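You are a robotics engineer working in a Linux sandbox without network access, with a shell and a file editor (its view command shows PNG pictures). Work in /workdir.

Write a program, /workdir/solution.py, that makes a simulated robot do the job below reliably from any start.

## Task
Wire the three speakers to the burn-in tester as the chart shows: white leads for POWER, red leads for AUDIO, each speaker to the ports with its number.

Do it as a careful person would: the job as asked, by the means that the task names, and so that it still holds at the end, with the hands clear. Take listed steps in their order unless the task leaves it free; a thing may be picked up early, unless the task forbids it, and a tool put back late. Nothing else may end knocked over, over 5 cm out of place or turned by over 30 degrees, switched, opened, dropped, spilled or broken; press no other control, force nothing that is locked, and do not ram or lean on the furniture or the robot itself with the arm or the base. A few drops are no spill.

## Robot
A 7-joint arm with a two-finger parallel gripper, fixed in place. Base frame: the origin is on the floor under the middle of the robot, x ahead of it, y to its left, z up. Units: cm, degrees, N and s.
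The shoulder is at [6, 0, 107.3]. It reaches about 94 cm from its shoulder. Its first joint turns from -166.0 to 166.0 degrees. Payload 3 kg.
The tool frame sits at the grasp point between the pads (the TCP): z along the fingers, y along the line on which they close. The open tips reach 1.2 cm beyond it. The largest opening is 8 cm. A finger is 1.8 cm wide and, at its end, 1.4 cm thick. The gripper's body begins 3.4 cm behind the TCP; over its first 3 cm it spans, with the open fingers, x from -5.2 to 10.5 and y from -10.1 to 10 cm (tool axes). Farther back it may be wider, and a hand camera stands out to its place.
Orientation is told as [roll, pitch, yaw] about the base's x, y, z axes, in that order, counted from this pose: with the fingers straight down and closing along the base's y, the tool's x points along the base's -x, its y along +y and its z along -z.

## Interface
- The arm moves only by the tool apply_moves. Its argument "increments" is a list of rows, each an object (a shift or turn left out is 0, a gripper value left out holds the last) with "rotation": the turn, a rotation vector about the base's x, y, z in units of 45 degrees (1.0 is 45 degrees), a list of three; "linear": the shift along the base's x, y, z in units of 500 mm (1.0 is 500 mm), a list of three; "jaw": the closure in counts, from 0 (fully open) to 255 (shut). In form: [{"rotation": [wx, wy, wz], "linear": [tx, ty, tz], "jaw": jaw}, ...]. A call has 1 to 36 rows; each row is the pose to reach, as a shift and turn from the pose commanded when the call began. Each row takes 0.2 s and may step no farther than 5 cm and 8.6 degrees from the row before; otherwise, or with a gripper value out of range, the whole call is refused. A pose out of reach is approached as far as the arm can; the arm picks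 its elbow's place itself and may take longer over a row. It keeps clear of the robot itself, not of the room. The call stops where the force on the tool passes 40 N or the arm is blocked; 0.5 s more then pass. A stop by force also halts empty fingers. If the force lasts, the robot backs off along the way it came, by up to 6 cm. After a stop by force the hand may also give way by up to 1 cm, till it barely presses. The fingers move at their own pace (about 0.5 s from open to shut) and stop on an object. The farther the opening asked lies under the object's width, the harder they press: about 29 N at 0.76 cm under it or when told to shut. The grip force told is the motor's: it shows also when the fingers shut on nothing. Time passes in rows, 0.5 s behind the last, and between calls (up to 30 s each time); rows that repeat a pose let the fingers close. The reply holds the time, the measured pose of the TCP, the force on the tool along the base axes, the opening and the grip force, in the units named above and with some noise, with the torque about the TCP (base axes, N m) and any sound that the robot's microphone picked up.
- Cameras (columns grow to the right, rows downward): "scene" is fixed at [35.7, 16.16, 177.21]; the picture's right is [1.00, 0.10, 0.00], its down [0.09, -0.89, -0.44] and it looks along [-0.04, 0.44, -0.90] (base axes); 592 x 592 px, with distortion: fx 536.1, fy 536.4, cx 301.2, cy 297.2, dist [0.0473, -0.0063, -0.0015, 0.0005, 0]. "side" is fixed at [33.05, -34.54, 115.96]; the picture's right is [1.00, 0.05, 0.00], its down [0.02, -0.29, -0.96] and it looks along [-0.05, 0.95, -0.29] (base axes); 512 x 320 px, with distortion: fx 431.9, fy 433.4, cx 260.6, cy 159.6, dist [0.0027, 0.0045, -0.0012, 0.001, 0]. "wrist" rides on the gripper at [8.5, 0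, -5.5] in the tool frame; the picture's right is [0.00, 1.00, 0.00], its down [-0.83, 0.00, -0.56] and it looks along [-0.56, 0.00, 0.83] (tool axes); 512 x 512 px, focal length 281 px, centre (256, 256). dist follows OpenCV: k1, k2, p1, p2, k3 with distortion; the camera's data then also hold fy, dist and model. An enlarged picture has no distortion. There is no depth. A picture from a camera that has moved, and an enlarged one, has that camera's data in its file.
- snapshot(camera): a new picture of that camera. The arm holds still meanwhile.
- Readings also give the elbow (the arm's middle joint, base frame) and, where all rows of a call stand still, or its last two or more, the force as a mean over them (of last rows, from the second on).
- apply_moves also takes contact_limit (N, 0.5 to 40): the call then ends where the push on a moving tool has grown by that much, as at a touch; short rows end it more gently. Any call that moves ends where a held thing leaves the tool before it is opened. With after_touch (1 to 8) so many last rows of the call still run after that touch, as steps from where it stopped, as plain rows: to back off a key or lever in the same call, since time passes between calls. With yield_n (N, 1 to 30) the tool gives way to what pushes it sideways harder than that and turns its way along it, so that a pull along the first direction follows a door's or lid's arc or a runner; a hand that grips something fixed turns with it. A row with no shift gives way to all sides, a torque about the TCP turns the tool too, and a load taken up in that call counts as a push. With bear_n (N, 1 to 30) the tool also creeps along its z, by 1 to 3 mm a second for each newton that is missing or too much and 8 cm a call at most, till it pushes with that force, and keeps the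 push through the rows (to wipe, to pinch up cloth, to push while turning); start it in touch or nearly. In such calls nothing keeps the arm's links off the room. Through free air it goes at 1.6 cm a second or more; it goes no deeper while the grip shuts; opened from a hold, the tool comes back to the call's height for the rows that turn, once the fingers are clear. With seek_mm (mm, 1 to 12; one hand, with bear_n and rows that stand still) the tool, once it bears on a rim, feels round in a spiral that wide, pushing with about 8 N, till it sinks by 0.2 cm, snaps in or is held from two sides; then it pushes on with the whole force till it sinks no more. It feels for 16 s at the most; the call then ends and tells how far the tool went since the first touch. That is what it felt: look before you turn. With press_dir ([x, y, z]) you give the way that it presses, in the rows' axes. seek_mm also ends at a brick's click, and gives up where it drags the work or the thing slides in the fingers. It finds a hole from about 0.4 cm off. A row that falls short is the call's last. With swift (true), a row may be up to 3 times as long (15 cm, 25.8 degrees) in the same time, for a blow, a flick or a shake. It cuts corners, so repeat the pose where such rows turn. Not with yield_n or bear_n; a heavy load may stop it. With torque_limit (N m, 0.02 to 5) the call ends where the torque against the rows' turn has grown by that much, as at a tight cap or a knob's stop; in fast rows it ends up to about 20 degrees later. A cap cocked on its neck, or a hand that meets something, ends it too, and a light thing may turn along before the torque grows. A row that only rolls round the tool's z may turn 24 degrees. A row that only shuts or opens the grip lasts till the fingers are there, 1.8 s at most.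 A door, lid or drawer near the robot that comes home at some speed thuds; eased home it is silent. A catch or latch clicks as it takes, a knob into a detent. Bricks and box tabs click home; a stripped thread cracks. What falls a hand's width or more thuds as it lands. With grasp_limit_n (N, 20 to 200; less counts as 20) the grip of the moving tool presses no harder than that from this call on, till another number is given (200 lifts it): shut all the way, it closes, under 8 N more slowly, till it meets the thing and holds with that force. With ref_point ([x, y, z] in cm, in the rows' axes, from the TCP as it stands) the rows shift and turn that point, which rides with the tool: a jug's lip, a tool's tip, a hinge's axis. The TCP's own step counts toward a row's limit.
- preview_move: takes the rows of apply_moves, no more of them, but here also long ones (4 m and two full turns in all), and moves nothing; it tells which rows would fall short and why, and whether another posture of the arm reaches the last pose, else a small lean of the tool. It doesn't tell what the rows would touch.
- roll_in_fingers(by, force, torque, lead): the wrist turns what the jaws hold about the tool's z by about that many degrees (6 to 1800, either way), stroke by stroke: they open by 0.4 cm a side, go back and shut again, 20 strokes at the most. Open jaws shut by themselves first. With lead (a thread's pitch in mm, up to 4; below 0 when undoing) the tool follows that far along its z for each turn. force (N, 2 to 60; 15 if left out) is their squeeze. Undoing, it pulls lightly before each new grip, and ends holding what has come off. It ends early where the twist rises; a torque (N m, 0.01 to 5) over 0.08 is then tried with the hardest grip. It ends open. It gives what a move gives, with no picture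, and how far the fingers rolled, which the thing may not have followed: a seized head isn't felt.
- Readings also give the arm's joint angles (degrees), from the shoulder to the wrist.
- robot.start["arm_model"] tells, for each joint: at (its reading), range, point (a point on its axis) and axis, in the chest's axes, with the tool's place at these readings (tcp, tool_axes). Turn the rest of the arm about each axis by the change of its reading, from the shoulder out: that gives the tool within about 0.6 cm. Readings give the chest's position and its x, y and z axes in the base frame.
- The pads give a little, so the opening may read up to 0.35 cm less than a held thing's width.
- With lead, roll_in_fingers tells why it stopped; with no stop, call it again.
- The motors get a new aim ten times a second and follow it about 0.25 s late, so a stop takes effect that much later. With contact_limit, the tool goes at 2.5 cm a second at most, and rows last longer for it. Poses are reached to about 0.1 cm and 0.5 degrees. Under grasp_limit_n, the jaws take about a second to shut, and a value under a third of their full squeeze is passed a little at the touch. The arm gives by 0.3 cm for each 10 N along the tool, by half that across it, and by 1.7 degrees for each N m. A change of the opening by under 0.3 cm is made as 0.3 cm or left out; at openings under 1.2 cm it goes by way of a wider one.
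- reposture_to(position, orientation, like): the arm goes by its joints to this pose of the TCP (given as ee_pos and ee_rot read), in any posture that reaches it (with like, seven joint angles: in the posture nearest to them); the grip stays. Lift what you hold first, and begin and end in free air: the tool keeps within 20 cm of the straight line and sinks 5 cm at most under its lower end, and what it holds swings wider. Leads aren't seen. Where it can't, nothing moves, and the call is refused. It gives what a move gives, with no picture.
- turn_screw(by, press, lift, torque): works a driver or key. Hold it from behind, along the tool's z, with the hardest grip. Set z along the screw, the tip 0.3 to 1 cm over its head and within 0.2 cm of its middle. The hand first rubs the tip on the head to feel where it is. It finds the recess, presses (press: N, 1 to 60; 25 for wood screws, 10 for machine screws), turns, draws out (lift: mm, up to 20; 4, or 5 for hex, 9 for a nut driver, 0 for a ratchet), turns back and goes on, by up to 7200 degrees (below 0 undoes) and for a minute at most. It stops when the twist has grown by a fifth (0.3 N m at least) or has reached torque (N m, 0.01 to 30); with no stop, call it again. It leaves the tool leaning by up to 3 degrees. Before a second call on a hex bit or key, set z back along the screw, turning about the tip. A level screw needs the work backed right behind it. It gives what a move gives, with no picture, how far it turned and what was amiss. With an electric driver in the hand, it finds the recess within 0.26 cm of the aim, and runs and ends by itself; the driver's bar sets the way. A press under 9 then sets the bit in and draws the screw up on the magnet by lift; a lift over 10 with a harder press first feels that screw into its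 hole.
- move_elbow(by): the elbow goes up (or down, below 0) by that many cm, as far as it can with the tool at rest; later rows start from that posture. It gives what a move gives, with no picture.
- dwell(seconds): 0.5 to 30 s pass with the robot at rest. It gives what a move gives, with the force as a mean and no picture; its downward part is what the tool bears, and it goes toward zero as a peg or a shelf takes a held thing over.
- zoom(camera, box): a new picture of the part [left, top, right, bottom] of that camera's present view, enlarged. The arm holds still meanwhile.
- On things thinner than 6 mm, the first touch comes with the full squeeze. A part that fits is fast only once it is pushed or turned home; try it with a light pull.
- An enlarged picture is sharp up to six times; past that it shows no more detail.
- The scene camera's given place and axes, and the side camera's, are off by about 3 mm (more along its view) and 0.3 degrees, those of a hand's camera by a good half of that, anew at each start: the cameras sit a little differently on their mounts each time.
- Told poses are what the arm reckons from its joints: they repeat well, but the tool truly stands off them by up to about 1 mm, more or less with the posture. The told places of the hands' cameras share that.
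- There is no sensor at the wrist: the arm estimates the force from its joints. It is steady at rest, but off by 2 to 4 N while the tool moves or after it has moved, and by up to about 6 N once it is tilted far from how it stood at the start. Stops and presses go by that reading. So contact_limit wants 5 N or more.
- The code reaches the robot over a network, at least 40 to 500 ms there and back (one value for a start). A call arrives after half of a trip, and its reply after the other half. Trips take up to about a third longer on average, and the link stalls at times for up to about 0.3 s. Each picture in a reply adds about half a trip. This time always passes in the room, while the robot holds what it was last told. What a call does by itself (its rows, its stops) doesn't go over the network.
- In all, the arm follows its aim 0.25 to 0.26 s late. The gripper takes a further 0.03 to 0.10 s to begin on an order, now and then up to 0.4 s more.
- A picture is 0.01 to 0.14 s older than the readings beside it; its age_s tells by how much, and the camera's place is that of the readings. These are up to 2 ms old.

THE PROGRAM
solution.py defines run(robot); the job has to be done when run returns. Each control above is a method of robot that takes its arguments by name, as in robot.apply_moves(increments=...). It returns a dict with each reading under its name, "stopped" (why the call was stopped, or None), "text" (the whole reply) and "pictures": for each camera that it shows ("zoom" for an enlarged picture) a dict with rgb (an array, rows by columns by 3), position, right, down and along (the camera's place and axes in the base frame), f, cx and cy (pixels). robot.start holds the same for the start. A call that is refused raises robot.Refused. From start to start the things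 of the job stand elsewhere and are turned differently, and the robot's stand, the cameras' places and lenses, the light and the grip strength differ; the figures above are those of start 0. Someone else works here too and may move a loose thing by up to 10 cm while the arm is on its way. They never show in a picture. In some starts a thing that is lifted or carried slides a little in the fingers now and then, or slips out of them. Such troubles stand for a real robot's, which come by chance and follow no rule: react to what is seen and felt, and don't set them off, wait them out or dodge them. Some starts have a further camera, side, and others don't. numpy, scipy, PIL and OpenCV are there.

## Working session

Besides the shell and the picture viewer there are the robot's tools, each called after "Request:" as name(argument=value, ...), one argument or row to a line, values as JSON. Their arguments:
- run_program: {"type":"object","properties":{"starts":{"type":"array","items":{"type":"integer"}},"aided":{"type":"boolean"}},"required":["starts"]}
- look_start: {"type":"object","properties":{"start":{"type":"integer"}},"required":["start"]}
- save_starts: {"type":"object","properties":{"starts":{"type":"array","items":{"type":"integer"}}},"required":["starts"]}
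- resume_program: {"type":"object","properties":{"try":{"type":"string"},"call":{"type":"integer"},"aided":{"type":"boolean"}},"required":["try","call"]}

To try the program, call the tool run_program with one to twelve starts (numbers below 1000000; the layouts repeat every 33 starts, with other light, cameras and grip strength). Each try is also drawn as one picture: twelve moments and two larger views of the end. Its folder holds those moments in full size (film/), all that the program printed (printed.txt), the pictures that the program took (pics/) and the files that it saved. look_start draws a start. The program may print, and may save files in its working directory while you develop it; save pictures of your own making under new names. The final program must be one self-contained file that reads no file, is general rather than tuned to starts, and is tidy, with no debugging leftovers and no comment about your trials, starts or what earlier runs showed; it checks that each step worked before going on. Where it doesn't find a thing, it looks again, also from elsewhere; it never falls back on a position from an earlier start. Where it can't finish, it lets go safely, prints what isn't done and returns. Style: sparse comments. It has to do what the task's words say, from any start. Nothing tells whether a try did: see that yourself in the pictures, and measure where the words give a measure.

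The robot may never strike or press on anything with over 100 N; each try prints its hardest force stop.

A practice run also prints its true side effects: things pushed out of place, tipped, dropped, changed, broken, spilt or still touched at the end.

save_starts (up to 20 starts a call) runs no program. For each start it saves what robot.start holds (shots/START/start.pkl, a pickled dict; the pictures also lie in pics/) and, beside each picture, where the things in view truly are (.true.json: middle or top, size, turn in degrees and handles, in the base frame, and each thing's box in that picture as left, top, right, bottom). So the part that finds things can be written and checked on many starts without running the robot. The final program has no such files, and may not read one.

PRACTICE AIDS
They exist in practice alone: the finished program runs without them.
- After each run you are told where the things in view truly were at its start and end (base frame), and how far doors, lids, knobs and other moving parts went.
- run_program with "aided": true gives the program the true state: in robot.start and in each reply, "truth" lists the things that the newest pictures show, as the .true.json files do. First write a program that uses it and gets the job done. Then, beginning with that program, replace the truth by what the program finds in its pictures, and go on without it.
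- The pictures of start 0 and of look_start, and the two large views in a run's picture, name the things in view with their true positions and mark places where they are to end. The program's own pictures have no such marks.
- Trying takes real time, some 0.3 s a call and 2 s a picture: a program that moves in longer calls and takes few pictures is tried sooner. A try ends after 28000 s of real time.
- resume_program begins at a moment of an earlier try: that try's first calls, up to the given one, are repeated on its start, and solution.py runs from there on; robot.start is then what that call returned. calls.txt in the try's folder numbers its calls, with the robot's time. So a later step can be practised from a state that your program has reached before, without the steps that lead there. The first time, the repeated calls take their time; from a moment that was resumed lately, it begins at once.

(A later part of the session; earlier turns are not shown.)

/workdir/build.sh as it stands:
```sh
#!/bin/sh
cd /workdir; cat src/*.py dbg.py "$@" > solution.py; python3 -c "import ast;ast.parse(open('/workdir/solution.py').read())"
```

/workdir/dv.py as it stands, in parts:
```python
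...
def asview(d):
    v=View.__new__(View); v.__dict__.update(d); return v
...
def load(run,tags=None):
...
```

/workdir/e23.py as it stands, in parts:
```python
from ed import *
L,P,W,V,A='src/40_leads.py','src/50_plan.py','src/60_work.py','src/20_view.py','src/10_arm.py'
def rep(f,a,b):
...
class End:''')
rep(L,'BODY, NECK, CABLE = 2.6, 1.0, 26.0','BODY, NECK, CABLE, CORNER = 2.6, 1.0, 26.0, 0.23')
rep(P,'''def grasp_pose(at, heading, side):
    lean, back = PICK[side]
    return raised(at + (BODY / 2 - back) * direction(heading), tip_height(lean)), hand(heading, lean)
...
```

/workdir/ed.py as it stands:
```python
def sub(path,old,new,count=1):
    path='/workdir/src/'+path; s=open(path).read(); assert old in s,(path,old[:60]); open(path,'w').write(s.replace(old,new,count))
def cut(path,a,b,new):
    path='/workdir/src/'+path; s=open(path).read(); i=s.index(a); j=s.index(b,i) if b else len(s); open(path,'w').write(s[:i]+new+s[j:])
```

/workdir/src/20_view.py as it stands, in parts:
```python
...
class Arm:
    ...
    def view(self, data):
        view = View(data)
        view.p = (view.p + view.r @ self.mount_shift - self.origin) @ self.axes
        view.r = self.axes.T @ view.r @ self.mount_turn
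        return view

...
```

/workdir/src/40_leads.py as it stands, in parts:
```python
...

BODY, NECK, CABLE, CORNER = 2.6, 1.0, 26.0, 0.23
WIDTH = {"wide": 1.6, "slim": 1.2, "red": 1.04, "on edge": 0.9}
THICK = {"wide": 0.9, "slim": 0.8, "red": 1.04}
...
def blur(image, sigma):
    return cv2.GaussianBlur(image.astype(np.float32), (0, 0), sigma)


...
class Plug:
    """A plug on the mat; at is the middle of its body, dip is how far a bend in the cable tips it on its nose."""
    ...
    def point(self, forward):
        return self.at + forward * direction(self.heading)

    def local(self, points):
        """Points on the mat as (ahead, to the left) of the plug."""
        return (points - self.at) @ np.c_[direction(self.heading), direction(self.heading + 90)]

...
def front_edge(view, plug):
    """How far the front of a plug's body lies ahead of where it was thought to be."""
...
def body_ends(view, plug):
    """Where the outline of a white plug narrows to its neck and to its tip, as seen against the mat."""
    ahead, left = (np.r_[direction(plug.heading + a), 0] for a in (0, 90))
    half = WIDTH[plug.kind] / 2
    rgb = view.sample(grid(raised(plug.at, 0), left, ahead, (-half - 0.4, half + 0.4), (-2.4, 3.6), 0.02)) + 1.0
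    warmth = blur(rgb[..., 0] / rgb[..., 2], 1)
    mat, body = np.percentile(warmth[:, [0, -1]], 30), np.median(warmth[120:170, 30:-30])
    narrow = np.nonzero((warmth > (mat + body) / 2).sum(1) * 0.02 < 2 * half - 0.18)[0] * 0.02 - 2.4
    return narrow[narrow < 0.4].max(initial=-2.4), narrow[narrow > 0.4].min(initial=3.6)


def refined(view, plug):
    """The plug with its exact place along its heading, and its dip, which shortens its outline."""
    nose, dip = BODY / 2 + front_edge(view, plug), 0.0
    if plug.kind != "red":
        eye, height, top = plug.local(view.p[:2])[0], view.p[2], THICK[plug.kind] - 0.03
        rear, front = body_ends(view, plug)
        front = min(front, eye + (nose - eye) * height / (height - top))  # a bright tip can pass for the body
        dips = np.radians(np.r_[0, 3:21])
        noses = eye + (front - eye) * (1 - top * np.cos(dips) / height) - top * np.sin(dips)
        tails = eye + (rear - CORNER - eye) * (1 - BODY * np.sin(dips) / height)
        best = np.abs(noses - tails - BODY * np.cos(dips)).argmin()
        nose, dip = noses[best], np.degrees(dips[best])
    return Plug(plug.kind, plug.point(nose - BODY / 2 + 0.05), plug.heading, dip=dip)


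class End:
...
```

```bash
cd /workdir && cat src/10_arm.py src/50_plan.py
```

```text
"""Wires three speakers to the burn-in tester: white leads for POWER, red leads for AUDIO, number to number.

Each round surveys the mat with the hand camera and traces the leads. Then it plugs one end in, or moves a lead
to where its plug can be taken. The tester's six ports are filled first, and then the speakers'. Units: cm, degrees, N.
"""
import contextlib
import itertools

import cv2
import numpy as np
from scipy import ndimage
from scipy.optimize import least_squares
from scipy.spatial import cKDTree
from scipy.spatial.transform import Rotation

X, Y, Z = np.eye(3)
DOWN = np.diag([-1.0, 1.0, -1.0])


class Trouble(Exception):
    """A step did not work."""


class Caught(Exception):
    """The hand cannot get free of a lead."""


def vec(*a):
    return np.array(a, float)


def unit(a):
    return a / np.maximum(np.linalg.norm(a, axis=-1, keepdims=True), 1e-9)


def wrap(deg):
    return (deg + 180) % 360 - 180


def turn(axis, deg):
    """Rotation matrices about coordinate axis 0, 1 or 2."""
    a = np.radians(deg)
    m = np.zeros(np.shape(a) + (3, 3))
    i, j = (axis + 1) % 3, (axis + 2) % 3
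    m[..., axis, axis] = 1
    m[..., i, i] = m[..., j, j] = np.cos(a)
    m[..., j, i] = np.sin(a)
    m[..., i, j] = -np.sin(a)
    return m


def rotvec(m):
    return Rotation.from_matrix(m).as_rotvec(degrees=True)


def rotmat(v):
    return Rotation.from_rotvec(v, degrees=True).as_matrix()


# ---------------------------------------------------------------- kinematics

class Kinematics:
    UPPER, FORE, HAND = vec(8.25, 0, 31.6), vec(-8.25, 0, 38.4), vec(-8.8, 0, 20.7)
    MAST = vec(-17, 18)  # the stand's mast, from the shoulder

    def __init__(self, start):
        model = start["arm_model"]
        self.shoulder = vec(*start["chest position"]) + model["point"][1]
        self.low, self.high = np.array(model["range"], float).T

    def forward(self, q):
        """TCP, tool axes and Jacobian (cm and radians) for rows of joint angles."""
        r, p, points, axes = np.tile(np.eye(3), (len(q), 1, 1)), np.tile(self.shoulder, (len(q), 1)), [], []
        for i, link in enumerate((0 * X, 0 * X, self.UPPER, self.FORE, 0 * X, self.HAND, 0 * X)):
            points.append(p)
            axes.append(r[:, :, 2 - i % 2])
            r = r @ turn(2 - i % 2, q[:, i])
            p = p + r @ link
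        axes = np.array(axes)
        return p, r, np.concatenate([np.cross(axes, p - np.array(points)), 20 * axes], 2).transpose(1, 2, 0)

    def postures(self, p, r, step=3.0):
        """All joint angles within the ranges that reach a pose, sampled along the last joint."""
        q7 = np.arange(self.low[6], self.high[6], step)
        r6 = r @ turn(2, -q7)
        d = np.einsum("nji,nj->ni", r6, p - r6 @ self.HAND - self.shoulder)
        a, b = np.linalg.norm(self.UPPER), np.linalg.norm(self.FORE)
        straight = np.arctan2(self.UPPER[0], self.UPPER[2]) - np.arctan2(self.FORE[0], self.FORE[2])
        found = []
        with np.errstate(invalid="ignore", divide="ignore"):
            q4 = np.degrees(straight + np.arccos(((d * d).sum(1) - a * a - b * b) / (2 * a * b)))
            v = turn(1, -q4) @ self.UPPER + self.FORE
            for side in (1, -1):
                s5 = -d[:, 1] / v[:, 0]
                c5 = side * np.sqrt(1 - s5 * s5)
                q5 = np.degrees(np.arctan2(s5, c5))
                q6 = np.degrees(np.arctan2(v[:, 0] * c5, v[:, 2]) - np.arctan2(d[:, 0], d[:, 2]))
                q6 = wrap(q6 - 70) + 70
                r3 = r6 @ turn(1, -q6) @ turn(2, -q5) @ turn(1, -q4)
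                for s in (1, -1):
                    q1 = np.arctan2(s * r3[:, 1, 2], s * r3[:, 0, 2])
                    q3 = np.arctan2(s * r3[:, 2, 1], -s * r3[:, 2, 0])
                    q2 = s * np.arccos(r3[:, 2, 2])
                    found.append(np.c_[np.degrees(np.c_[q1, q2, q3]), q4, q5, q6, q7])
            q = np.concatenate(found)
            return q[((q > self.low) & (q < self.high)).all(1)]

    def strain(self, q):
        """How awkward postures are: near a limit or a singularity, or with the elbow low, far back or by the mast."""
        room = np.minimum(q - self.low, self.high - q)
        x, y, z = (turn(2, q[:, 0]) @ turn(1, q[:, 1]) @ turn(2, q[:, 2]) @ self.UPPER).T
        agility = np.linalg.svd(self.forward(q)[2], compute_uv=False)[:, -1]
        mast = np.hypot(x - self.MAST[0], y - self.MAST[1])
        return ((np.maximum(0, 20 - room) ** 2).sum(1) / 30 + (np.maximum(0, 14 - z) / 6) ** 2 + (32 - z) / 15
                + np.maximum(0, 15.5 - mast) ** 2 + (np.maximum(0, -x - 14) / 4) ** 2 + np.maximum(0, 4.5 - agility) ** 2)

    def worst_strain(self, q, path):
        """The arm follows a path with the least joint motion; this is the worst that it meets on the way."""
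        worst = self.strain(q)
        for goal, goal_r in path:
            before, free = q, np.ones(q.shape, bool)
            for _ in range(4):
                p, r, jac = self.forward(q)
                miss = np.c_[goal - p, 20 * np.radians(rotvec(goal_r @ r.transpose(0, 2, 1)))]
                jac = jac * free[:, None]
                inverse = jac.transpose(0, 2, 1) @ np.linalg.inv(jac @ jac.transpose(0, 2, 1) + 0.05 * np.eye(6))
                q = q + np.clip(np.degrees((inverse @ miss[..., None])[..., 0]), -15, 15)
                free &= (q >= self.low) & (q <= self.high)
                q = np.clip(q, self.low, self.high)
            jerk = np.maximum(0, np.abs(q - before).max(1) - 15)
            worst = np.maximum(worst, self.strain(q) + jerk + 100 * (np.linalg.norm(miss, axis=1) > 0.6))
        return worst


# ---------------------------------------------------------------- planning

HIGH_ABOVE, HOVER = 27.0, 12.0
PICK = {"tester": (32.0, 2.4), "speaker": (20.0, 2.0)}  # lean of the hand; grasp point behind the plug's front
PLUG_IN_LEAN = {"tester": 34.0, "speaker": 20.0}

HAND_POINTS = np.array(
    [(x, y, z) for x, z in ((-2.0, -3.4), (2.0, -3.4), (-3.2, -8), (3.2, -8)) for y in np.linspace(-10.3, 10.3, 15)]
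    + [(x, y, z) for x, z in ((-5.3, -4.55), (-3.6, -4.55), (-5.3, -8.2), (7.55, -6.35), (9.7, -5.05), (11.1, -7.0), (5.5, -9))
       for y in (-1.3, 1.3)]
    + [(6 * np.cos(a), 6 * np.sin(a), z) for a in np.arange(0, 6.2, np.pi / 6) for z in (-11, -14.5, -18)]
    + [(x, s * y, z) for x in (-1, 1) for s in (-1, 1) for y, z in ((2.7, 1.2), (3.9, -2.3))])


def tip_height(lean):
    """Height of the TCP when the finger tips touch the mat."""
    a = np.radians(lean)
    return 1.2 * np.cos(a) + 0.85 * np.sin(a)


def nearer(xy):
    """The hand comes in high from the robot's side, which spares reach."""
    return vec(xy[0], min(xy[1], 0.75 * xy[1] - 5))


class Room:
    """Heights of what stands on the bench, with a margin round it."""
    CORNER, STEP = vec(-70, -70), 0.5

    def __init__(self, survey, plugged):
        x, y = self.CORNER[:, None, None] + self.STEP * np.mgrid[:240, :320][::-1]
        self.height = np.zeros(x.shape, np.float32)
        xy = np.stack([x, y], -1)
        solid = survey.read(survey.solid.astype(np.float32), xy) > 0.5
        red = survey.read(survey.rgb[..., 0] / (survey.rgb[..., 1] + 1), xy) > 1.6
        labels, count = ndimage.label(solid)
        for i in range(1, count + 1):
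            self.height[labels == i] = 4.5 if red[labels == i].mean() > 0.5 else 10
        blocks = [(0, 19.8, 2, 10, 1.5), (0, 17.5, 0, 12, 6.2), (0, 17.1, 0, 8, 16.4), (0, 32, 11.5, 60, 70), (0, 99, 22, 60, 70),
                  (75, 25.5, -26, 60, 12)] + [(p[0], 0.8, -4, 0, p[2] + 0.4) for p in plugged]
        for middle, half, near, far, top in blocks:
            self.height = np.maximum(self.height, top * ((abs(x - middle) <= half) & (y >= near) & (y <= far)))
        self.height = cv2.dilate(self.height.astype(np.float32), disc(1))
        self.height[self.height > 0] += 0.3
        self.loops = vec(*(p[0] for p in plugged if p[2] == HIGH))

    def top(self, xy):
        i = np.clip(np.round((xy - self.CORNER) / self.STEP).astype(int), 0, np.array(self.height.shape[::-1]) - 1)
        return self.height[i[..., 1], i[..., 0]]

    def hits(self, p, r):
        points = p[..., None, :] + HAND_POINTS @ np.swapaxes(r, -1, -2)
        top = self.top(points[..., :2])
        return ((top > 0) & (points[..., 2] < top)).any(-1)

    def among_loops(self, points, reach):
        """Which of these points lie among the loops that hang from the speakers."""
        x, y, z = np.moveaxis(points, -1, 0)
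        return (abs(x[..., None] - self.loops) < 9).any(-1) & (y > -reach) & (z < HIGH + 2)

    def brushes_loops(self, stops):
        return self.among_loops(np.array([p + HAND_POINTS @ r.T for p, r in route(stops)]), 13).any()

    def blocks(self, stops):
        path = [stops[0]] + [pose for a, b in zip(stops, stops[1:]) for pose in between(*a, *b, 1.5, 4)]
        return self.hits(np.array([p for p, _ in path]), np.array([r for _, r in path])).any()


def grasp_pose(at, heading, side, dip=0.0):
    lean, back = PICK[side]
    nose = raised(at + BODY / 2 * direction(heading), 0)
    return nose + turn(2, heading) @ turn(0, -dip) @ vec(0, -back, tip_height(lean)), hand(heading, lean - dip)


def tip_rise(view, p, r, kind, side, strict):
    """How far a held plug's tip stands above where it would if it lay level, from how its ends show between the fingers."""
    lean, back = PICK[side]
    axes, floor = r @ hand(0, lean).T, tip_height(lean)

    def outline(x, y, z, outward):
        start = p + axes @ vec(x, y, z - floor)
        strip = view.sample(grid(start, axes[:, 0], outward * axes[:, 2], (-0.05, 0.05), (-0.55, 0.6), 0.01)).mean(1)
        tone = strip[:, 0] - strip[:, 1] if kind == "red" else strip.mean(1)
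        dark = np.argmax(tone < tone.min() + max(14, 0.3 * (np.median(tone[:15]) - tone.min())))
        if dark >= 3 and ndimage.gaussian_filter1d(tone, 1.5, order=1)[max(0, dark - 4):dark + 2].min() < -2:
            return outward * (dark * 0.01 - 0.55)
    front = outline(0, back, THICK[kind], 1)
    if front is None or abs(front) > 0.34:
        raise Trouble("the plug has slid in the fingers")
    corners = [outline(s * (WIDTH[kind] / 2 - 0.27), back - BODY, 0, -1) for s in (1, -1) if kind != "red"]
    rear = max([c for c in corners if c is not None and abs(c - front) < 0.3], default=None)
    note('inhand', kind, front, rear, str(corners))
    if strict and corners and rear is None:
        raise Trouble("the plug has tilted in the fingers")
    front -= 0.04
    rear = min(0.5 * front, 0.06 - 0.7 * front) if rear is None else rear - 0.08
    if kind == "wide" and rear - front > 0.045:  # nose down: the front hides behind the rear
        front = min(front, 0.0)
    return front + (front - rear) * TIP[kind] / BODY


def crowding(survey, end, ends, side):
    """How much of other leads lies on or by a plug, where the fingers or the hand's camera would come down."""
    plug, half = end.plug, WIDTH[end.plug.kind] / 2
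    fingers = patch(np.arange(-1.9, 0.3, 0.1), [s * (half + d) for s in (1, -1) for d in np.arange(0.45, 2.0, 0.1)])
    flanks = patch(np.arange(0.3, 1.3 + TIP[plug.kind], 0.1), [s * (half + d) for s in (1, -1) for d in (0.45, 0.6)])
    other = survey.ink["white" if plug.kind == "red" else "red"]
    on_top = survey.read(other, placed(plug.at, plug.heading, patch(np.arange(-2, 1.0, 0.1), np.arange(-half, half, 0.1))))
    beside = survey.read(survey.leads, placed(plug.at, plug.heading, np.r_[fingers, flanks]))
    count = (beside > 0.6).sum() + (on_top > 0.6).sum()
    for stranger in (e for e in ends if e.plug and not end.same_lead(e)):
        ahead, left = plug.local(resample(stranger.line, 0.05)).T
        count += ((abs(ahead + 0.8) < 1.1) & (abs(left) < half + 0.5)).sum()
        count += 30 * (side == "tester" and np.linalg.norm(stranger.plug.at - plug.point(-12)) < 2.3)
    return count * 0.01


def show_pose(port, side, kind):
    """Holding a plug up to the camera, with a speaker's black face behind it."""
    speaker = min(SPEAKERS, key=lambda x: abs(x - port[0]))
    height = 13.9 if side == "tester" else 15.3 if kind == "red" else 15.9
    return vec(speaker + np.copysign(2.5, port[0] - speaker), -7.0, height), hand(0, PLUG_IN_LEAN[side])


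# For each of the tester's ports: where a hanging lead is let down, so that the six free ends fan out.
LAYING = np.array([(-33, -7), (-30, -11.3), (-24, -15.6), (23, -14.5), (30, -10.5), (35, -6)])


CARRYING = ((34, 0), (15, 0), (0, 0), (45, 40))  # lean and outward turn of the hand up there, to suit the arm's reach


def laying_stops(index, lean, outward):
    x, y = LAYING[index]
    side = np.sign(x)
    heading = -side * max(outward, 15 * (index == 0))
    return [(vec(x, y, 34), hand(heading, lean)), (vec(x - 2 * side, y, 26), hand(-side * outward, lean)),
            (vec(x - 12 * side, 0.5 * y - 4, 17), hand(0, (lean + PLUG_IN_LEAN["tester"]) / 2))]


def laid_course(index):
    """About where the lead of a port comes to lie."""
    x, (far, y) = TESTER_PORTS[index][1][0], LAYING[index]
    return resample(np.array([(x, -3), (1.05 * x, -12), (0.7 * x + 0.3 * far, 0.4 * y - 15), (0.97 * far, y - 7)]), 0.5)


class Job:
    """Taking one plug to one port."""

    def __init__(self, end, side, index, port):
        self.end, self.side, self.index, self.port = end, side, index, port
        self.posture, self.carrying = None, CARRYING[0]

    def stops(self, plug):
        """From above the plug, down to it, and on to showing it to the camera."""
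        p, r = grasp_pose(plug.at, plug.heading, self.side, plug.dip)
        lean, clear = PLUG_IN_LEAN[self.side], min(p[1], -12.5)
        stops = [(raised(nearer(p), HIGH_ABOVE), r), (raised(p[:2], HOVER), r), (p, r), (p + 2.5 * Z, r)]
        if p[1] > clear + 1:
            stops.append((vec(p[0], clear, 6.5), r))
        if self.side == "tester":
            lean = self.carrying[0]
            stops.append((vec(p[0], clear, 22), hand(plug.heading, min(lean, PICK[self.side][0]))))
            rest = laying_stops(self.index, *self.carrying)
            stops.append((vec(0.6 * p[0] + 0.4 * rest[0][0][0], clear, 32), hand(plug.heading / 2, lean)))
        else:
            rest = [(vec(np.clip(p[0], self.port[0] - 8, self.port[0] + 8), max(clear, -15.0), 12), hand(0, lean))]
            stops.append(((stops[-1][0] + rest[0][0]) / 2 + 2 * Z, hand(plug.heading / 2, lean)))
        return stops + rest + [show_pose(self.port, self.side, plug_kind(self.side, self.index))]

    def plan(self, arm, room, plug):
        """The strain on the arm; infinite if the hand would hit something."""
        best = np.inf, None, CARRYING[0]
        for self.carrying in CARRYING if self.side == "tester" else CARRYING[:1]:
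            stops = self.stops(plug)
            if best[0] < 12 or room.blocks(stops[:-1]):
                continue
            r = stops[-1][1]
            stops += [(self.port + vec(0, -6, 0), r), (self.port + vec(0, -2, 1), r), (vec(self.port[0], -10, HIGH_ABOVE), r)]
            strain, posture = arm.best_posture(stops)
            if strain < best[0] - 3:
                best = strain, posture, self.carrying
        strain, self.posture, self.carrying = best
        return strain


def wrist_place(arm, p, r):
    """Where the wrist is, from the shoulder."""
    return p - Kinematics.HAND[2] * r[..., 2] - (arm.kin.shoulder - arm.origin) @ arm.axes


def stretch(arm, p, r):
    """How far the arm has to reach at the least, from its shoulder to its wrist joint."""
    x, y, z = np.moveaxis((wrist_place(arm, p, r)[..., None, :] @ r)[..., 0, :], -1, 0)
    return np.hypot(np.hypot(x, y) + Kinematics.HAND[0], z)


class Goodness:
    """How far a plug's pose lies inside (above 0) or outside the poses from which it can be taken, in cm."""

    def __init__(self, arm, room, survey, side):
        self.corner, self.step = vec(-46, -34, -180), vec(1.5, 1.5, 10)
        x, y, heading = self.corner[:, None, None, None] + self.step[:, None, None, None] * np.mgrid[:66, :31, :36]
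        p, r = grasp_pose(np.stack([x, y], -1), heading, side)
        bearing = heading - heading_of(wrist_place(arm, p, r))
        reach = stretch(arm, p, r)
        good = (~room.hits(p, r) & (reach < 66.5) & (bearing > 4 * np.maximum(0, 42 - reach) - 125) & (abs(heading) < 140)
                & (x > survey.mat_edge[0] + 2) & (y > survey.mat_edge[1]))
        depth = [ndimage.distance_transform_edt(m, sampling=(1.5, 1.5, 1.2)) for m in (good, ~good)]
        self.depth = depth[0] - depth[1]

    def __call__(self, at, heading):
        index = (np.concatenate([at, wrap(heading)[..., None]], -1) - self.corner) / self.step
        return ndimage.map_coordinates(self.depth, np.moveaxis(index, -1, 0), order=1, mode="nearest")


def resting_shapes(port):
    """Natural ways for a loose lead to lie, or one that comes from this port: points 1 cm apart, from the plug back."""
    if port is None:
        x, y, heading = np.mgrid[-20:31:2.5, -21:-7:2, -120:121:15].reshape(3, -1)
        return placed(np.c_[x, y], heading, patch(-np.arange(31), [0]))
    bend, middle = np.mgrid[-140:141:14, 7:20:2].reshape(2, -1, 1)
    courses = 180 + bend * ramp(np.arange(28), middle - 7, middle + 7)
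    return (root(port) + np.cumsum(direction(courses), 1))[:, ::-1]


def root(port):
    return TESTER_PORTS[port][1][:2] - (0, BODY + NECK)


class Hold:
    """A grip on a lead, so many cm from a plug; the course is the cable's way toward that plug once it is gripped."""

    def __init__(self, cost, link, at, course, flip, lean, gap):
        self.cost, self.link, self.at, self.course, self.flip, self.lean, self.gap = cost, link, at, course, flip, lean, gap

    def pose(self, xy, height=0.0, swing=0.0, roll=0.0):
        course = self.course + swing
        rolled = turn(2, course) @ turn(1, roll) @ turn(2, -course)
        return raised(xy, tip_height(self.lean) + height), rolled @ hand(course + self.flip, self.lean)

    def release(self, xy, swing, twist):
        """Letting go on the mat, or from a rolled hand as low as its body allows."""
        return self.pose(xy, 6.8 * bool(twist), swing, twist)


class Shift:
    """Lifting a lead and laying it down in a new shape, in which its plug can be taken."""

    def __init__(self, cost, end, hold, shape, swing, roots, outcome, twist):
        self.cost, self.end, self.hold, self.tied, self.outcome, self.posture = cost, end, hold, bool(roots), outcome, None
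        self.twist = twist
        at, goal, length = hold.at, shape[hold.link], len(shape) - hold.link
        clear = vec(at[0], min(at[1], -12.5))
        if roots:
            lift, anchor = min(8, length / 3.5), np.mean(roots, 0)
            way = [(at, 2.5, 0), ((at + clear) / 2, lift, 0), ((clear + goal) / 2, lift, swing / 2), (goal, lift, swing)]
            way = [(anchor + (xy - anchor) * min(1, 0.85 * length / np.linalg.norm(xy - anchor)), z, s) for xy, z, s in way]
        else:
            tail, ahead = shape[-1], unit(goal - shape[-1])
            way = [(at, 2.5, 0), (clear, 5, 0), (clear, 0.7 * length, 0), ((clear + tail + 7 * ahead) / 2, length + 1, swing / 2)]
            way += [(tail + d * ahead, z, swing) for d, z in ((7, length + 1), (9, length - 6), (0.62 * length, 0.5 * length))]
        way = [(nearer(at), HIGH_ABOVE, 0), (at, HOVER, 0), (at, 0, 0)] + way + [(goal, 8 if twist else 2.5, swing, twist / 2)]
        self.stops = [hold.pose(*stop) for stop in way]
        self.stops += [hold.release(goal, swing, twist), hold.pose(goal, HOVER + 6 * bool(twist), swing)]


def raking_stops(at):
    """Shut fingers come down between the tester and a lead at its foot, and draw that lead out."""
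    r = hand(0, PLUG_IN_LEAN["tester"])
    p = vec(at[0], min(at[1] + 1.1, -2.2), tip_height(PLUG_IN_LEAN["tester"]))
    return [(p + vec(0, y, z), r) for y, z in ((-7, HIGH_ABOVE), (-1.5, 5), (0, 0), (-1, 0), (-9, 0), (-8.5, 3))]


class ShiftPlanner:
    """Finds shifts of one lead, which may come from any of these ports, or is loose if there are none."""

    def __init__(self, arm, room, survey, goodness, ends, end, ports):
        self.arm, self.room, self.survey, self.end, self.roots = arm, room, survey, end, [root(port) for port in ports]
        strangers = [e for e in ends if not end.same_lead(e)]
        lines = [np.concatenate([[(99, 99)]] + [resample(e.line, 0.2) for e in group])
                 for group in (strangers, [e for e in strangers if not e.loose])]
        self.others, self.tied_others = cKDTree(np.r_[self.other_ink(), lines[0]]), cKDTree(lines[1])
        self.shapes = shapes = np.concatenate([resting_shapes(port) for port in ports or [None]])
        self.headings = heading_of(shapes[:, 0] - shapes[:, 2])
        self.depth, self.space = goodness(shapes[:, 0], self.headings), self.others.query(shapes)[0]
        plugs = cKDTree([e.plug.at for e in strangers if e.plug] + [(99, 99)])
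        self.clutter = (0.06 * (self.space < 1).sum(1) + 0.3 * (plugs.query(shapes)[0] < 2.5).sum(1)
                        + np.maximum(0, survey.mat_edge + (2.5 if ports else 4.5) - shapes).sum((1, 2))
                        + (room.top(shapes[:, :26 if ports else None]) > 0).sum(1)
                        + 6 * room.among_loops(raised(shapes[:, 0], 0), 15) + 6 * room.among_loops(raised(shapes[:, 0], 0), 12))
        for other, surely in end.over if ports else ():
            if other.port is not None:  # lifted across a lead that lies on it, it would wind round that one
                self.clutter += 25 * surely * (self.left_of(other, shapes[:, 0]) != self.left_of(other, end.line[0]))

    def left_of(self, other, points):
        anchor = np.mean(self.roots + [root(other.port)], 0)
        return heading_of(anchor - points) < heading_of(anchor - other.line[0])

    def other_ink(self):
        survey = self.survey
        inked = np.c_[survey.x[::2, ::2].ravel(), survey.y[::2, ::2].ravel()][survey.leads[::2, ::2].ravel() > 0.6]
        inked = inked[cKDTree(resample(self.end.line, 0.2)).query(inked)[0] > 0.45]
        for plug in filter(None, (self.end.plug, self.end.mate)):
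            ahead, left = plug.local(inked).T
            inked = inked[(abs(ahead - 0.3) > 2.7) | (abs(left) > WIDTH[plug.kind] / 2 + 0.35)]
        return inked

    def shun(self, plug, weight, radius):
        """Counts against the shapes that leave the plug about like this one."""
        apart = np.hypot(np.linalg.norm(self.shapes[:, 0] - plug.at, axis=1), wrap(self.headings - plug.heading) / 8)
        self.clutter += weight * np.exp(-(apart / radius) ** 2)

    def holds(self, chain, plug, failures):
        courses = np.unwrap(heading_of(chain[:-1] - chain[1:])[::-1] % 360, period=360)[::-1]
        for link in [0] * (plug is not None) + [4, 5, 6, 7, 8, 10, 12, 14, 16, 18]:
            if link > len(chain) - 9:
                break
            at, course = chain[link], courses[max(link - 1, 0):link + 1].mean()
            if link and self.survey.read(self.survey.leads, at[None])[0] < 0.5 or at[1] < self.survey.mat_edge[1] - 1.5:
                continue
            found, tried = [], sum(np.linalg.norm(at - f) < 2.5 for f in failures)
            for askew, spare in itertools.product((0, 25, -25, 45, -45, 62, -62)[:7 if link else 5], (2.2, 1.1)):
                gap = (0.4 if link else WIDTH[plug.kind]) + spare + 1.8 * np.tan(np.radians(abs(askew)))
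                feet = placed(at, course + askew, patch((-0.8, 0, 0.8), np.linspace(-gap / 2 - 1.3, gap / 2 + 1.3, 17)))
                cost = (0.3 * link + (askew / 28) ** 2 - 0.2 * spare + 5 * tried + 6 * (self.others.query(feet)[0].min() < 0.3)
                        + 30 * (self.tied_others.query(feet)[0].min() < 0.4) + 30 * self.room.among_loops(raised(at, 0), 10))
                for flip, lean in () if self.room.top(feet).any() else itertools.product((0, 180), (0, 15, 30)):
                    hold = Hold(cost + lean / 20, link, at, course + askew, flip, lean, gap)
                    if not self.room.hits(*hold.pose(at)) and stretch(self.arm, *hold.pose(at)) < 71:
                        found.append(hold)
            for flip in (0, 180):
                best = {(h.course, h.lean): h for h in sorted(found, key=lambda h: -h.cost) if h.flip == flip}
                yield from sorted(best.values(), key=lambda h: h.cost)[:2]

    def layings(self, hold, toll=0.0, far_end=False, twist=0.0):
        """A few good ways to lay the lead down from this hold."""
        shapes = self.shapes[:, ::-1] if far_end else self.shapes
        doubt, goals = 2.5 * far_end + 0.2 * hold.link, shapes[:, hold.link]
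        course = heading_of(shapes[:, max(hold.link - 1, 0)] - shapes[:, hold.link + 1])
        swings = course % 360 - hold.course if self.roots else wrap(course - hold.course)
        cost = (toll + hold.cost + 2.5 * far_end + self.clutter + np.maximum(0, 3.5 + doubt - self.depth) + abs(swings) / 80
                + 1.5 * np.maximum(0, 4 + doubt / 2 - self.space[:, :3].min(1)) + 0.03 * np.linalg.norm(goals - hold.at, axis=1))
        for place in self.roots:
            cost += 99 * (np.linalg.norm(goals - place, axis=1) > 0.89 * (28 - hold.link))
            cost += abs(heading_of(place - goals) - heading_of(place - hold.at)) / 20 / len(self.roots)
        best = np.argsort(cost)[:400]
        pose = hold.release(goals[best], swings[best], twist)
        best = best[~self.room.hits(*pose) & (stretch(self.arm, *pose) < 69) & (cost[best] < 90)]
        varied = np.r_[np.unique(self.headings[best] // 40, return_index=True)[1], 3, 10]
        outcomes = {i: Plug("red", self.shapes[i, 0], self.headings[i]) for i in best[np.unique(varied[varied < len(best)])]}
        return [Shift(cost[i], self.end, hold, shapes[i], swings[i], self.roots, plug, twist) for i, plug in outcomes.items()]

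    def options(self, failures, toll):
        chain = resample(self.end.line, 1.0)
        found = [shift for hold in self.holds(chain, self.end.plug, failures) for shift in self.layings(hold, toll)]
        if self.end.mate and not self.roots:
            found += [shift for hold in self.holds(chain[::-1], self.end.mate, failures) for shift in self.layings(hold, toll, True)]
        return found

    def untwistings(self, failures, twist):
        """Shifts by the cable, which leave the plug free to roll, or by the plug from a rolled hand."""
        holds = self.holds(resample(self.end.line, 1.0), self.end.plug, failures)
        return [shift for hold in holds if (hold.link == hold.lean == 0 if twist else hold.link)
                for shift in self.layings(hold, twist=twist)]
```

```bash
cd /workdir && cat > e26.py <<'EOF'
from ed import *
sub('40_leads.py','BODY, NECK, CABLE, CORNER = 2.6, 1.0, 26.0, 0.23\n','BODY, NECK, CABLE = 2.6, 1.0, 26.0\nCORNER = {"wide": 0.23, "slim": 0.23, "red": 0.3}  # how much of the rear is rounded off\n')
sub('40_leads.py','"""Where the outline of a white plug narrows','"""Where the outline of a plug narrows')
sub('40_leads.py','warmth = blur(rgb[..., 0] / rgb[..., 2], 1)','warmth = blur(rgb[..., 0] / (rgb[..., 0] + rgb[..., 2]), 1)')
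sub('40_leads.py','''    nose, dip = BODY / 2 + front_edge(view, plug), 0.0
    if plug.kind != "red":
        eye, height, top = plug.local(view.p[:2])[0], view.p[2], THICK[plug.kind] - 0.03
        rear, front = body_ends(view, plug)
        front = min(front, eye + (nose - eye) * height / (height - top))  # a bright tip can pass for the body
        dips = np.radians(np.r_[0, 3:21])
        noses = eye + (front - eye) * (1 - top * np.cos(dips) / height) - top * np.sin(dips)
        tails = eye + (rear - CORNER - eye) * (1 - BODY * np.sin(dips) / height)
        best = np.abs(noses - tails - BODY * np.cos(dips)).argmin()
        nose, dip = noses[best], np.degrees(dips[best])
    return Plug(plug.kind, plug.point(nose - BODY / 2 + 0.05), plug.heading, dip=dip)
''','''    eye, height, top = plug.local(view.p[:2])[0], view.p[2], THICK[plug.kind] - 0.03
    rear, narrowing = body_ends(view, plug)
    front = eye + (BODY / 2 + front_edge(view, plug) - eye) * height / (height - top)
    if plug.kind != "red":
        front = min(front, narrowing)  # a bright tip can pass for a white body
    dips = np.radians(np.r_[0, 3:21])
    noses = eye + (front - eye) * (1 - top * np.cos(dips) / height) - top * np.sin(dips)
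    tails = eye + (rear - CORNER[plug.kind] - eye) * (1 - BODY * np.sin(dips) / height)
    best = np.abs(noses - tails - BODY * np.cos(dips)).argmin()
    return Plug(plug.kind, plug.point(noses[best] - BODY / 2 + 0.05), plug.heading, dip=np.degrees(dips[best]))
''')
EOF
python3 e26.py && ./build.sh && python3 t41.py && cat > t45.py <<'EOF'
from dv import *
R=pickle.load(open('pitchr.pkl','rb'))
S=[(r,refined(asview(r['view']),Plug(r['kind'],*r['plug']))) for r in R]
print(np.unique([round(p.dip) for r,p in S if r['ih']],return_counts=True))
for r,p in S:
    if p.dip>0 or r['retry']>1 or any('slid' in t or 'shifted' in t or 'snap' in t for t in r['tr']): print(r['run'][5:],r['n'],round(p.dip),r['ih'] and round(float(r['ih'][0]),2),r['pu'],r['retry'],[t[4:24] for t in r['tr']])
EOF
python3 t45.py; sed -n 255,315p src/60_work.py
```

```text
wide (array([0, 3, 4, 5, 6, 8]), array([200,   5,   7,   5,   1,   1]))
 shift [-0.01 -0.01 -0.   -0.   -0.    0.    0.  ]
[(3, 0.24), (5, 0.36), (3, 0.23), (5, 0.34), (4, 0.32), (4, 0.33), (4, 0.29), (4, 0.11), (5, 0.3), (4, 0.3), (3, 0.21), (5, 0.24), (4, 0.29), (3, 0.23), (4, 0.34), (3, 0.22), (5, 0.27), (8, 0.36), (6, 0.31)]
slim (array([ 0,  3,  4,  6, 11]), array([215,   1,   1,   1,   1]))
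 shift [-0.44 -0.43 -0.01 -0.   -0.    0.    0.  ]
[(11, 0.0), (3, 0.25), (6, 0.0), (4, 0.0)]
224 wide 8 [-0.68  0.  ] -0.62
250 wide 12 [-0.61  0.  ] -0.5
276 wide 11 [-0.72 -0.  ] -0.62
323 wide 11 [-0.32 -0.  ] -0.22
388 wide 14 [-0.65 -0.  ] -0.52
411 wide 15 [-0.68 -0.  ] -0.54
536 wide 9 [-0.72 -0.  ] -0.64
559 wide 15 [-0.66  0.  ] -0.52
582 wide 15 [-0.65 -0.  ] -0.5
700 wide 15 [-0.68  0.  ] -0.54
1136 wide 0 [-0.37 -0.  ] -0.42
498 slim 0 [-0.03 -0.  ] -0.08
540 slim 0 [-0.15 -0.  ] -0.2
646 slim 0 [-0.25  0.  ] 0.12
911 slim 15 [-0.45 -0.  ] -0.32
(array([ 0,  3,  4,  5,  6,  7,  8, 11, 12, 13, 14, 15, 17, 18]), array([461,  15,   4,   1,   1,   3,   1,   1,   1,   2,   2,   3,   1,   2]))
030_start112 100 3 0.02 ['home'] 0 []
030_start115 47 7 -0.25 ['home'] 0 []
030_start115 113 3 None [] 0 ['fingers did not clos']
030_start115 145 4 None [] 0 ['fingers did not clos']
030_start115 153 5 None [] 0 ['fingers did not clos']
030_start115 168 3 None [] 0 ['fingers did not clos']
030_start118 139 3 0.02 ['home'] 0 []
030_start124 122 4 -0.01 [] 0 ['arm did not get wher']
030_start124 156 3 0.08 ['home'] 0 []
030_start127 112 3 0.01 ['home'] 0 []
030_start127 211 5 0.05 ['home'] 0 []
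033_start132 135 6 0.04 ['home'] 0 []
034_start174 242 3 0.05 ['home'] 0 []
034_start185 149 0 None [] 0 ['plug has shifted in ']
034_start196 90 3 0.04 ['home'] 0 []
044_start223 84 3 0.18 ['home'] 0 []
044_start226 207 4 -0.05 ['home'] 0 []
050_start231 141 4 0.06 ['home'] 0 []
050_start232 162 3 -0.01 ['home'] 0 []
050_start233 184 3 0.04 ['home'] 0 []
050_start240 28 3 0.02 ['home'] 0 ['fingers came down on']
050_start240 231 13 0.13 ['home'] 0 []
050_start242 38 3 0.04 ['home'] 0 []
050_start242 106 9 None [] 0 ['plug has shifted in ']
050_start242 119 12 None [] 0 ['plug has shifted in ']
050_start246 434 19 None [] 0 ['plug has shifted in ']
050_start246 445 18 None [] 0 ['plug has shifted in ']
050_start246 456 15 0.23 ['blocked'] 7 ['plug did not snap in']
050_start246 523 14 0.02 ['lost'] 0 ['plug did not snap in']
050_start246 669 11 0.0 ['home'] 0 []
050_start246 717 15 0.13 ['lost'] 1 ['plug did not snap in']
050_start246 801 15 0.01 ['lost'] 1 ['plug did not snap in']
050_start246 856 17 0.26 ['blocked'] 7 ['plug did not snap in']
050_start246 933 18 0.32 ['blocked'] 7 ['plug did not snap in']
050_start246 1012 18 0.31 ['blocked'] 7 ['plug did not snap in']
050_start246 1081 14 0.06 ['lost'] 1 ['plug did not snap in']
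050_start246 1152 20 None [] 0 ['fingers did not clos']
050_start246 1158 19 None [] 0 ['plug has shifted in ']
050_start246 1166 13 0.05 ['lost'] 1 ['plug did not snap in']
052_start254 86 0 0.06 ['part way'] 0 ['plug did not snap in']
052_start254 132 7 0.09 ['home'] 0 []
052_start255 170 7 0.1 ['home'] 1 []
052_start257 25 3 0.09 ['home'] 0 []
052_start262 185 3 0.05 ['home'] 0 []
052_start273 223 4 0.06 ['home'] 0 []
058_start132 205 3 0.03 ['home'] 0 []
058_start176 81 3 0.04 ['home'] 0 []
058_start176 214 0 None [] 0 ['plug has slid in the']
058_start176 226 13 None [] 0 ['plug has slid in the']
058_start273 207 8 0.0 ['home'] 0 []
058_start279 335 0 None [] 0 ['plug has slid in the']
058_start306 250 12 -0.04 ['home'] 0 []
            stops = job.stops(Plug(kind, plug.at, plug.heading))
        self.touch_down(*stops[2], 0.25)
        arm.grip(0)
        note('gripped', kind, arm.p, arm.width)
        self.check_flat(job.end)
        if not -0.13 < arm.width - GRIPPED[kind] < 0.15:
            raise Trouble("the fingers did not close on the plug")
        self.last_seen.pop(job.end.port, None)
        tied = [e for e in self.ends if e.port is not None and e is not job.end]
        near = any(np.linalg.norm(e.line - job.end.plug.at, axis=1).min() < 3 for e in tied)
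        under = any(other in tied and surely > 0.3 for other, surely in job.end.over)
        note('carry', near, under)
        arm.go(*stops[3:], **gently(14, near or under or self.room.brushes_loops(stops[2:4])))
        if arm.width < GRIPPED[kind] - 0.2:
            raise Trouble("the plug slipped out")

    def push(self, touch, level, limit):
        """Pushes along the port in small steps; tells whether the plug snapped home, is blocked on the rim, or is part way in."""
        arm, rest, sent, outcome = self.arm, self.arm.force.copy(), self.arm.p.copy(), "part way"
        met, load, after_snap = None, np.zeros(3), 0
        for _ in range(33):
            step = 0.15 * Y + (touch - arm.p) * vec(0.5, 0, 0.5) * (arm.p[1] < touch[1])
            if load[1] < -10:
                step += load * vec(0.01, 0, 0.015)
            if met is not None and arm.p[1] > met + 0.2 and level > arm.p[2] + 0.05:
                step += min(level - arm.p[2], 0.12) * Z
            sent += step
            arm.line(arm.p + step, arm.r)
            load = arm.force - rest
            met = arm.p[1] if met is None and load[1] < -2.5 else met
            note('push', arm.p - touch, load, arm.width, "snap" in arm.reply["text"], arm.stopped)
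            if outcome == "home" or "snap" in arm.reply["text"]:
                outcome, after_snap = "home", after_snap + 1  # it snaps a millimetre short of the end
            elif load[1] < -15 and arm.p[1] < met + 0.09 and arm.p[1] < touch[1] + 1:
                outcome = "blocked"
            if outcome == "blocked" or after_snap > 3 or arm.stopped or load[1] < -33 or arm.p[1] > limit:
                break
        if not arm.stopped:
            arm.line(arm.p + (arm.p - sent), arm.r)
        return outcome

    def push_from_behind(self, hole, kind, limit):
        """A stiff plug slides in the fingers, so they take it by the neck and push on its shoulders."""
        arm, r = self.arm, self.arm.r
        arm.grip(WIDTH[kind] + 0.5)
        behind = hole - (BODY + 0.6 * TIP[kind]) * Y - r @ vec(-0.9, 0, 1.2) - 0.25 * Z
        arm.go((vec(hole[0], behind[1], arm.p[2]), r), (behind, r))
        arm.grip(0)
        note('regrip', arm.zoom_pixel((256, 352), 4), arm.width)
        return self.push(behind - 1.5 * Y, behind[2] + 0.12, limit) if arm.holding else "lost"

    def plug_in(self, job):
        arm, kind = self.arm, job.end.plug.kind
        r, limit = hand(0, PLUG_IN_LEAN[job.side]), -2.1 if job.side == "tester" else -1.6
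        lean, back = PICK[job.side]
        view = arm.zoom_pixel((256, 352), 6)
        note('held', view, kind, job.side)
        rise = tip_rise(view, arm.p, arm.r, kind, job.side, strict=len(self.failures) < 6)
        tip = r @ hand(0, lean).T @ vec(0, back + TIP[kind], THICK[kind] / 2 - tip_height(lean) + rise)
        arm.go((job.port + vec(0, -5.5, -0.3), r))
        view = arm.zoom(job.port, 5)
```

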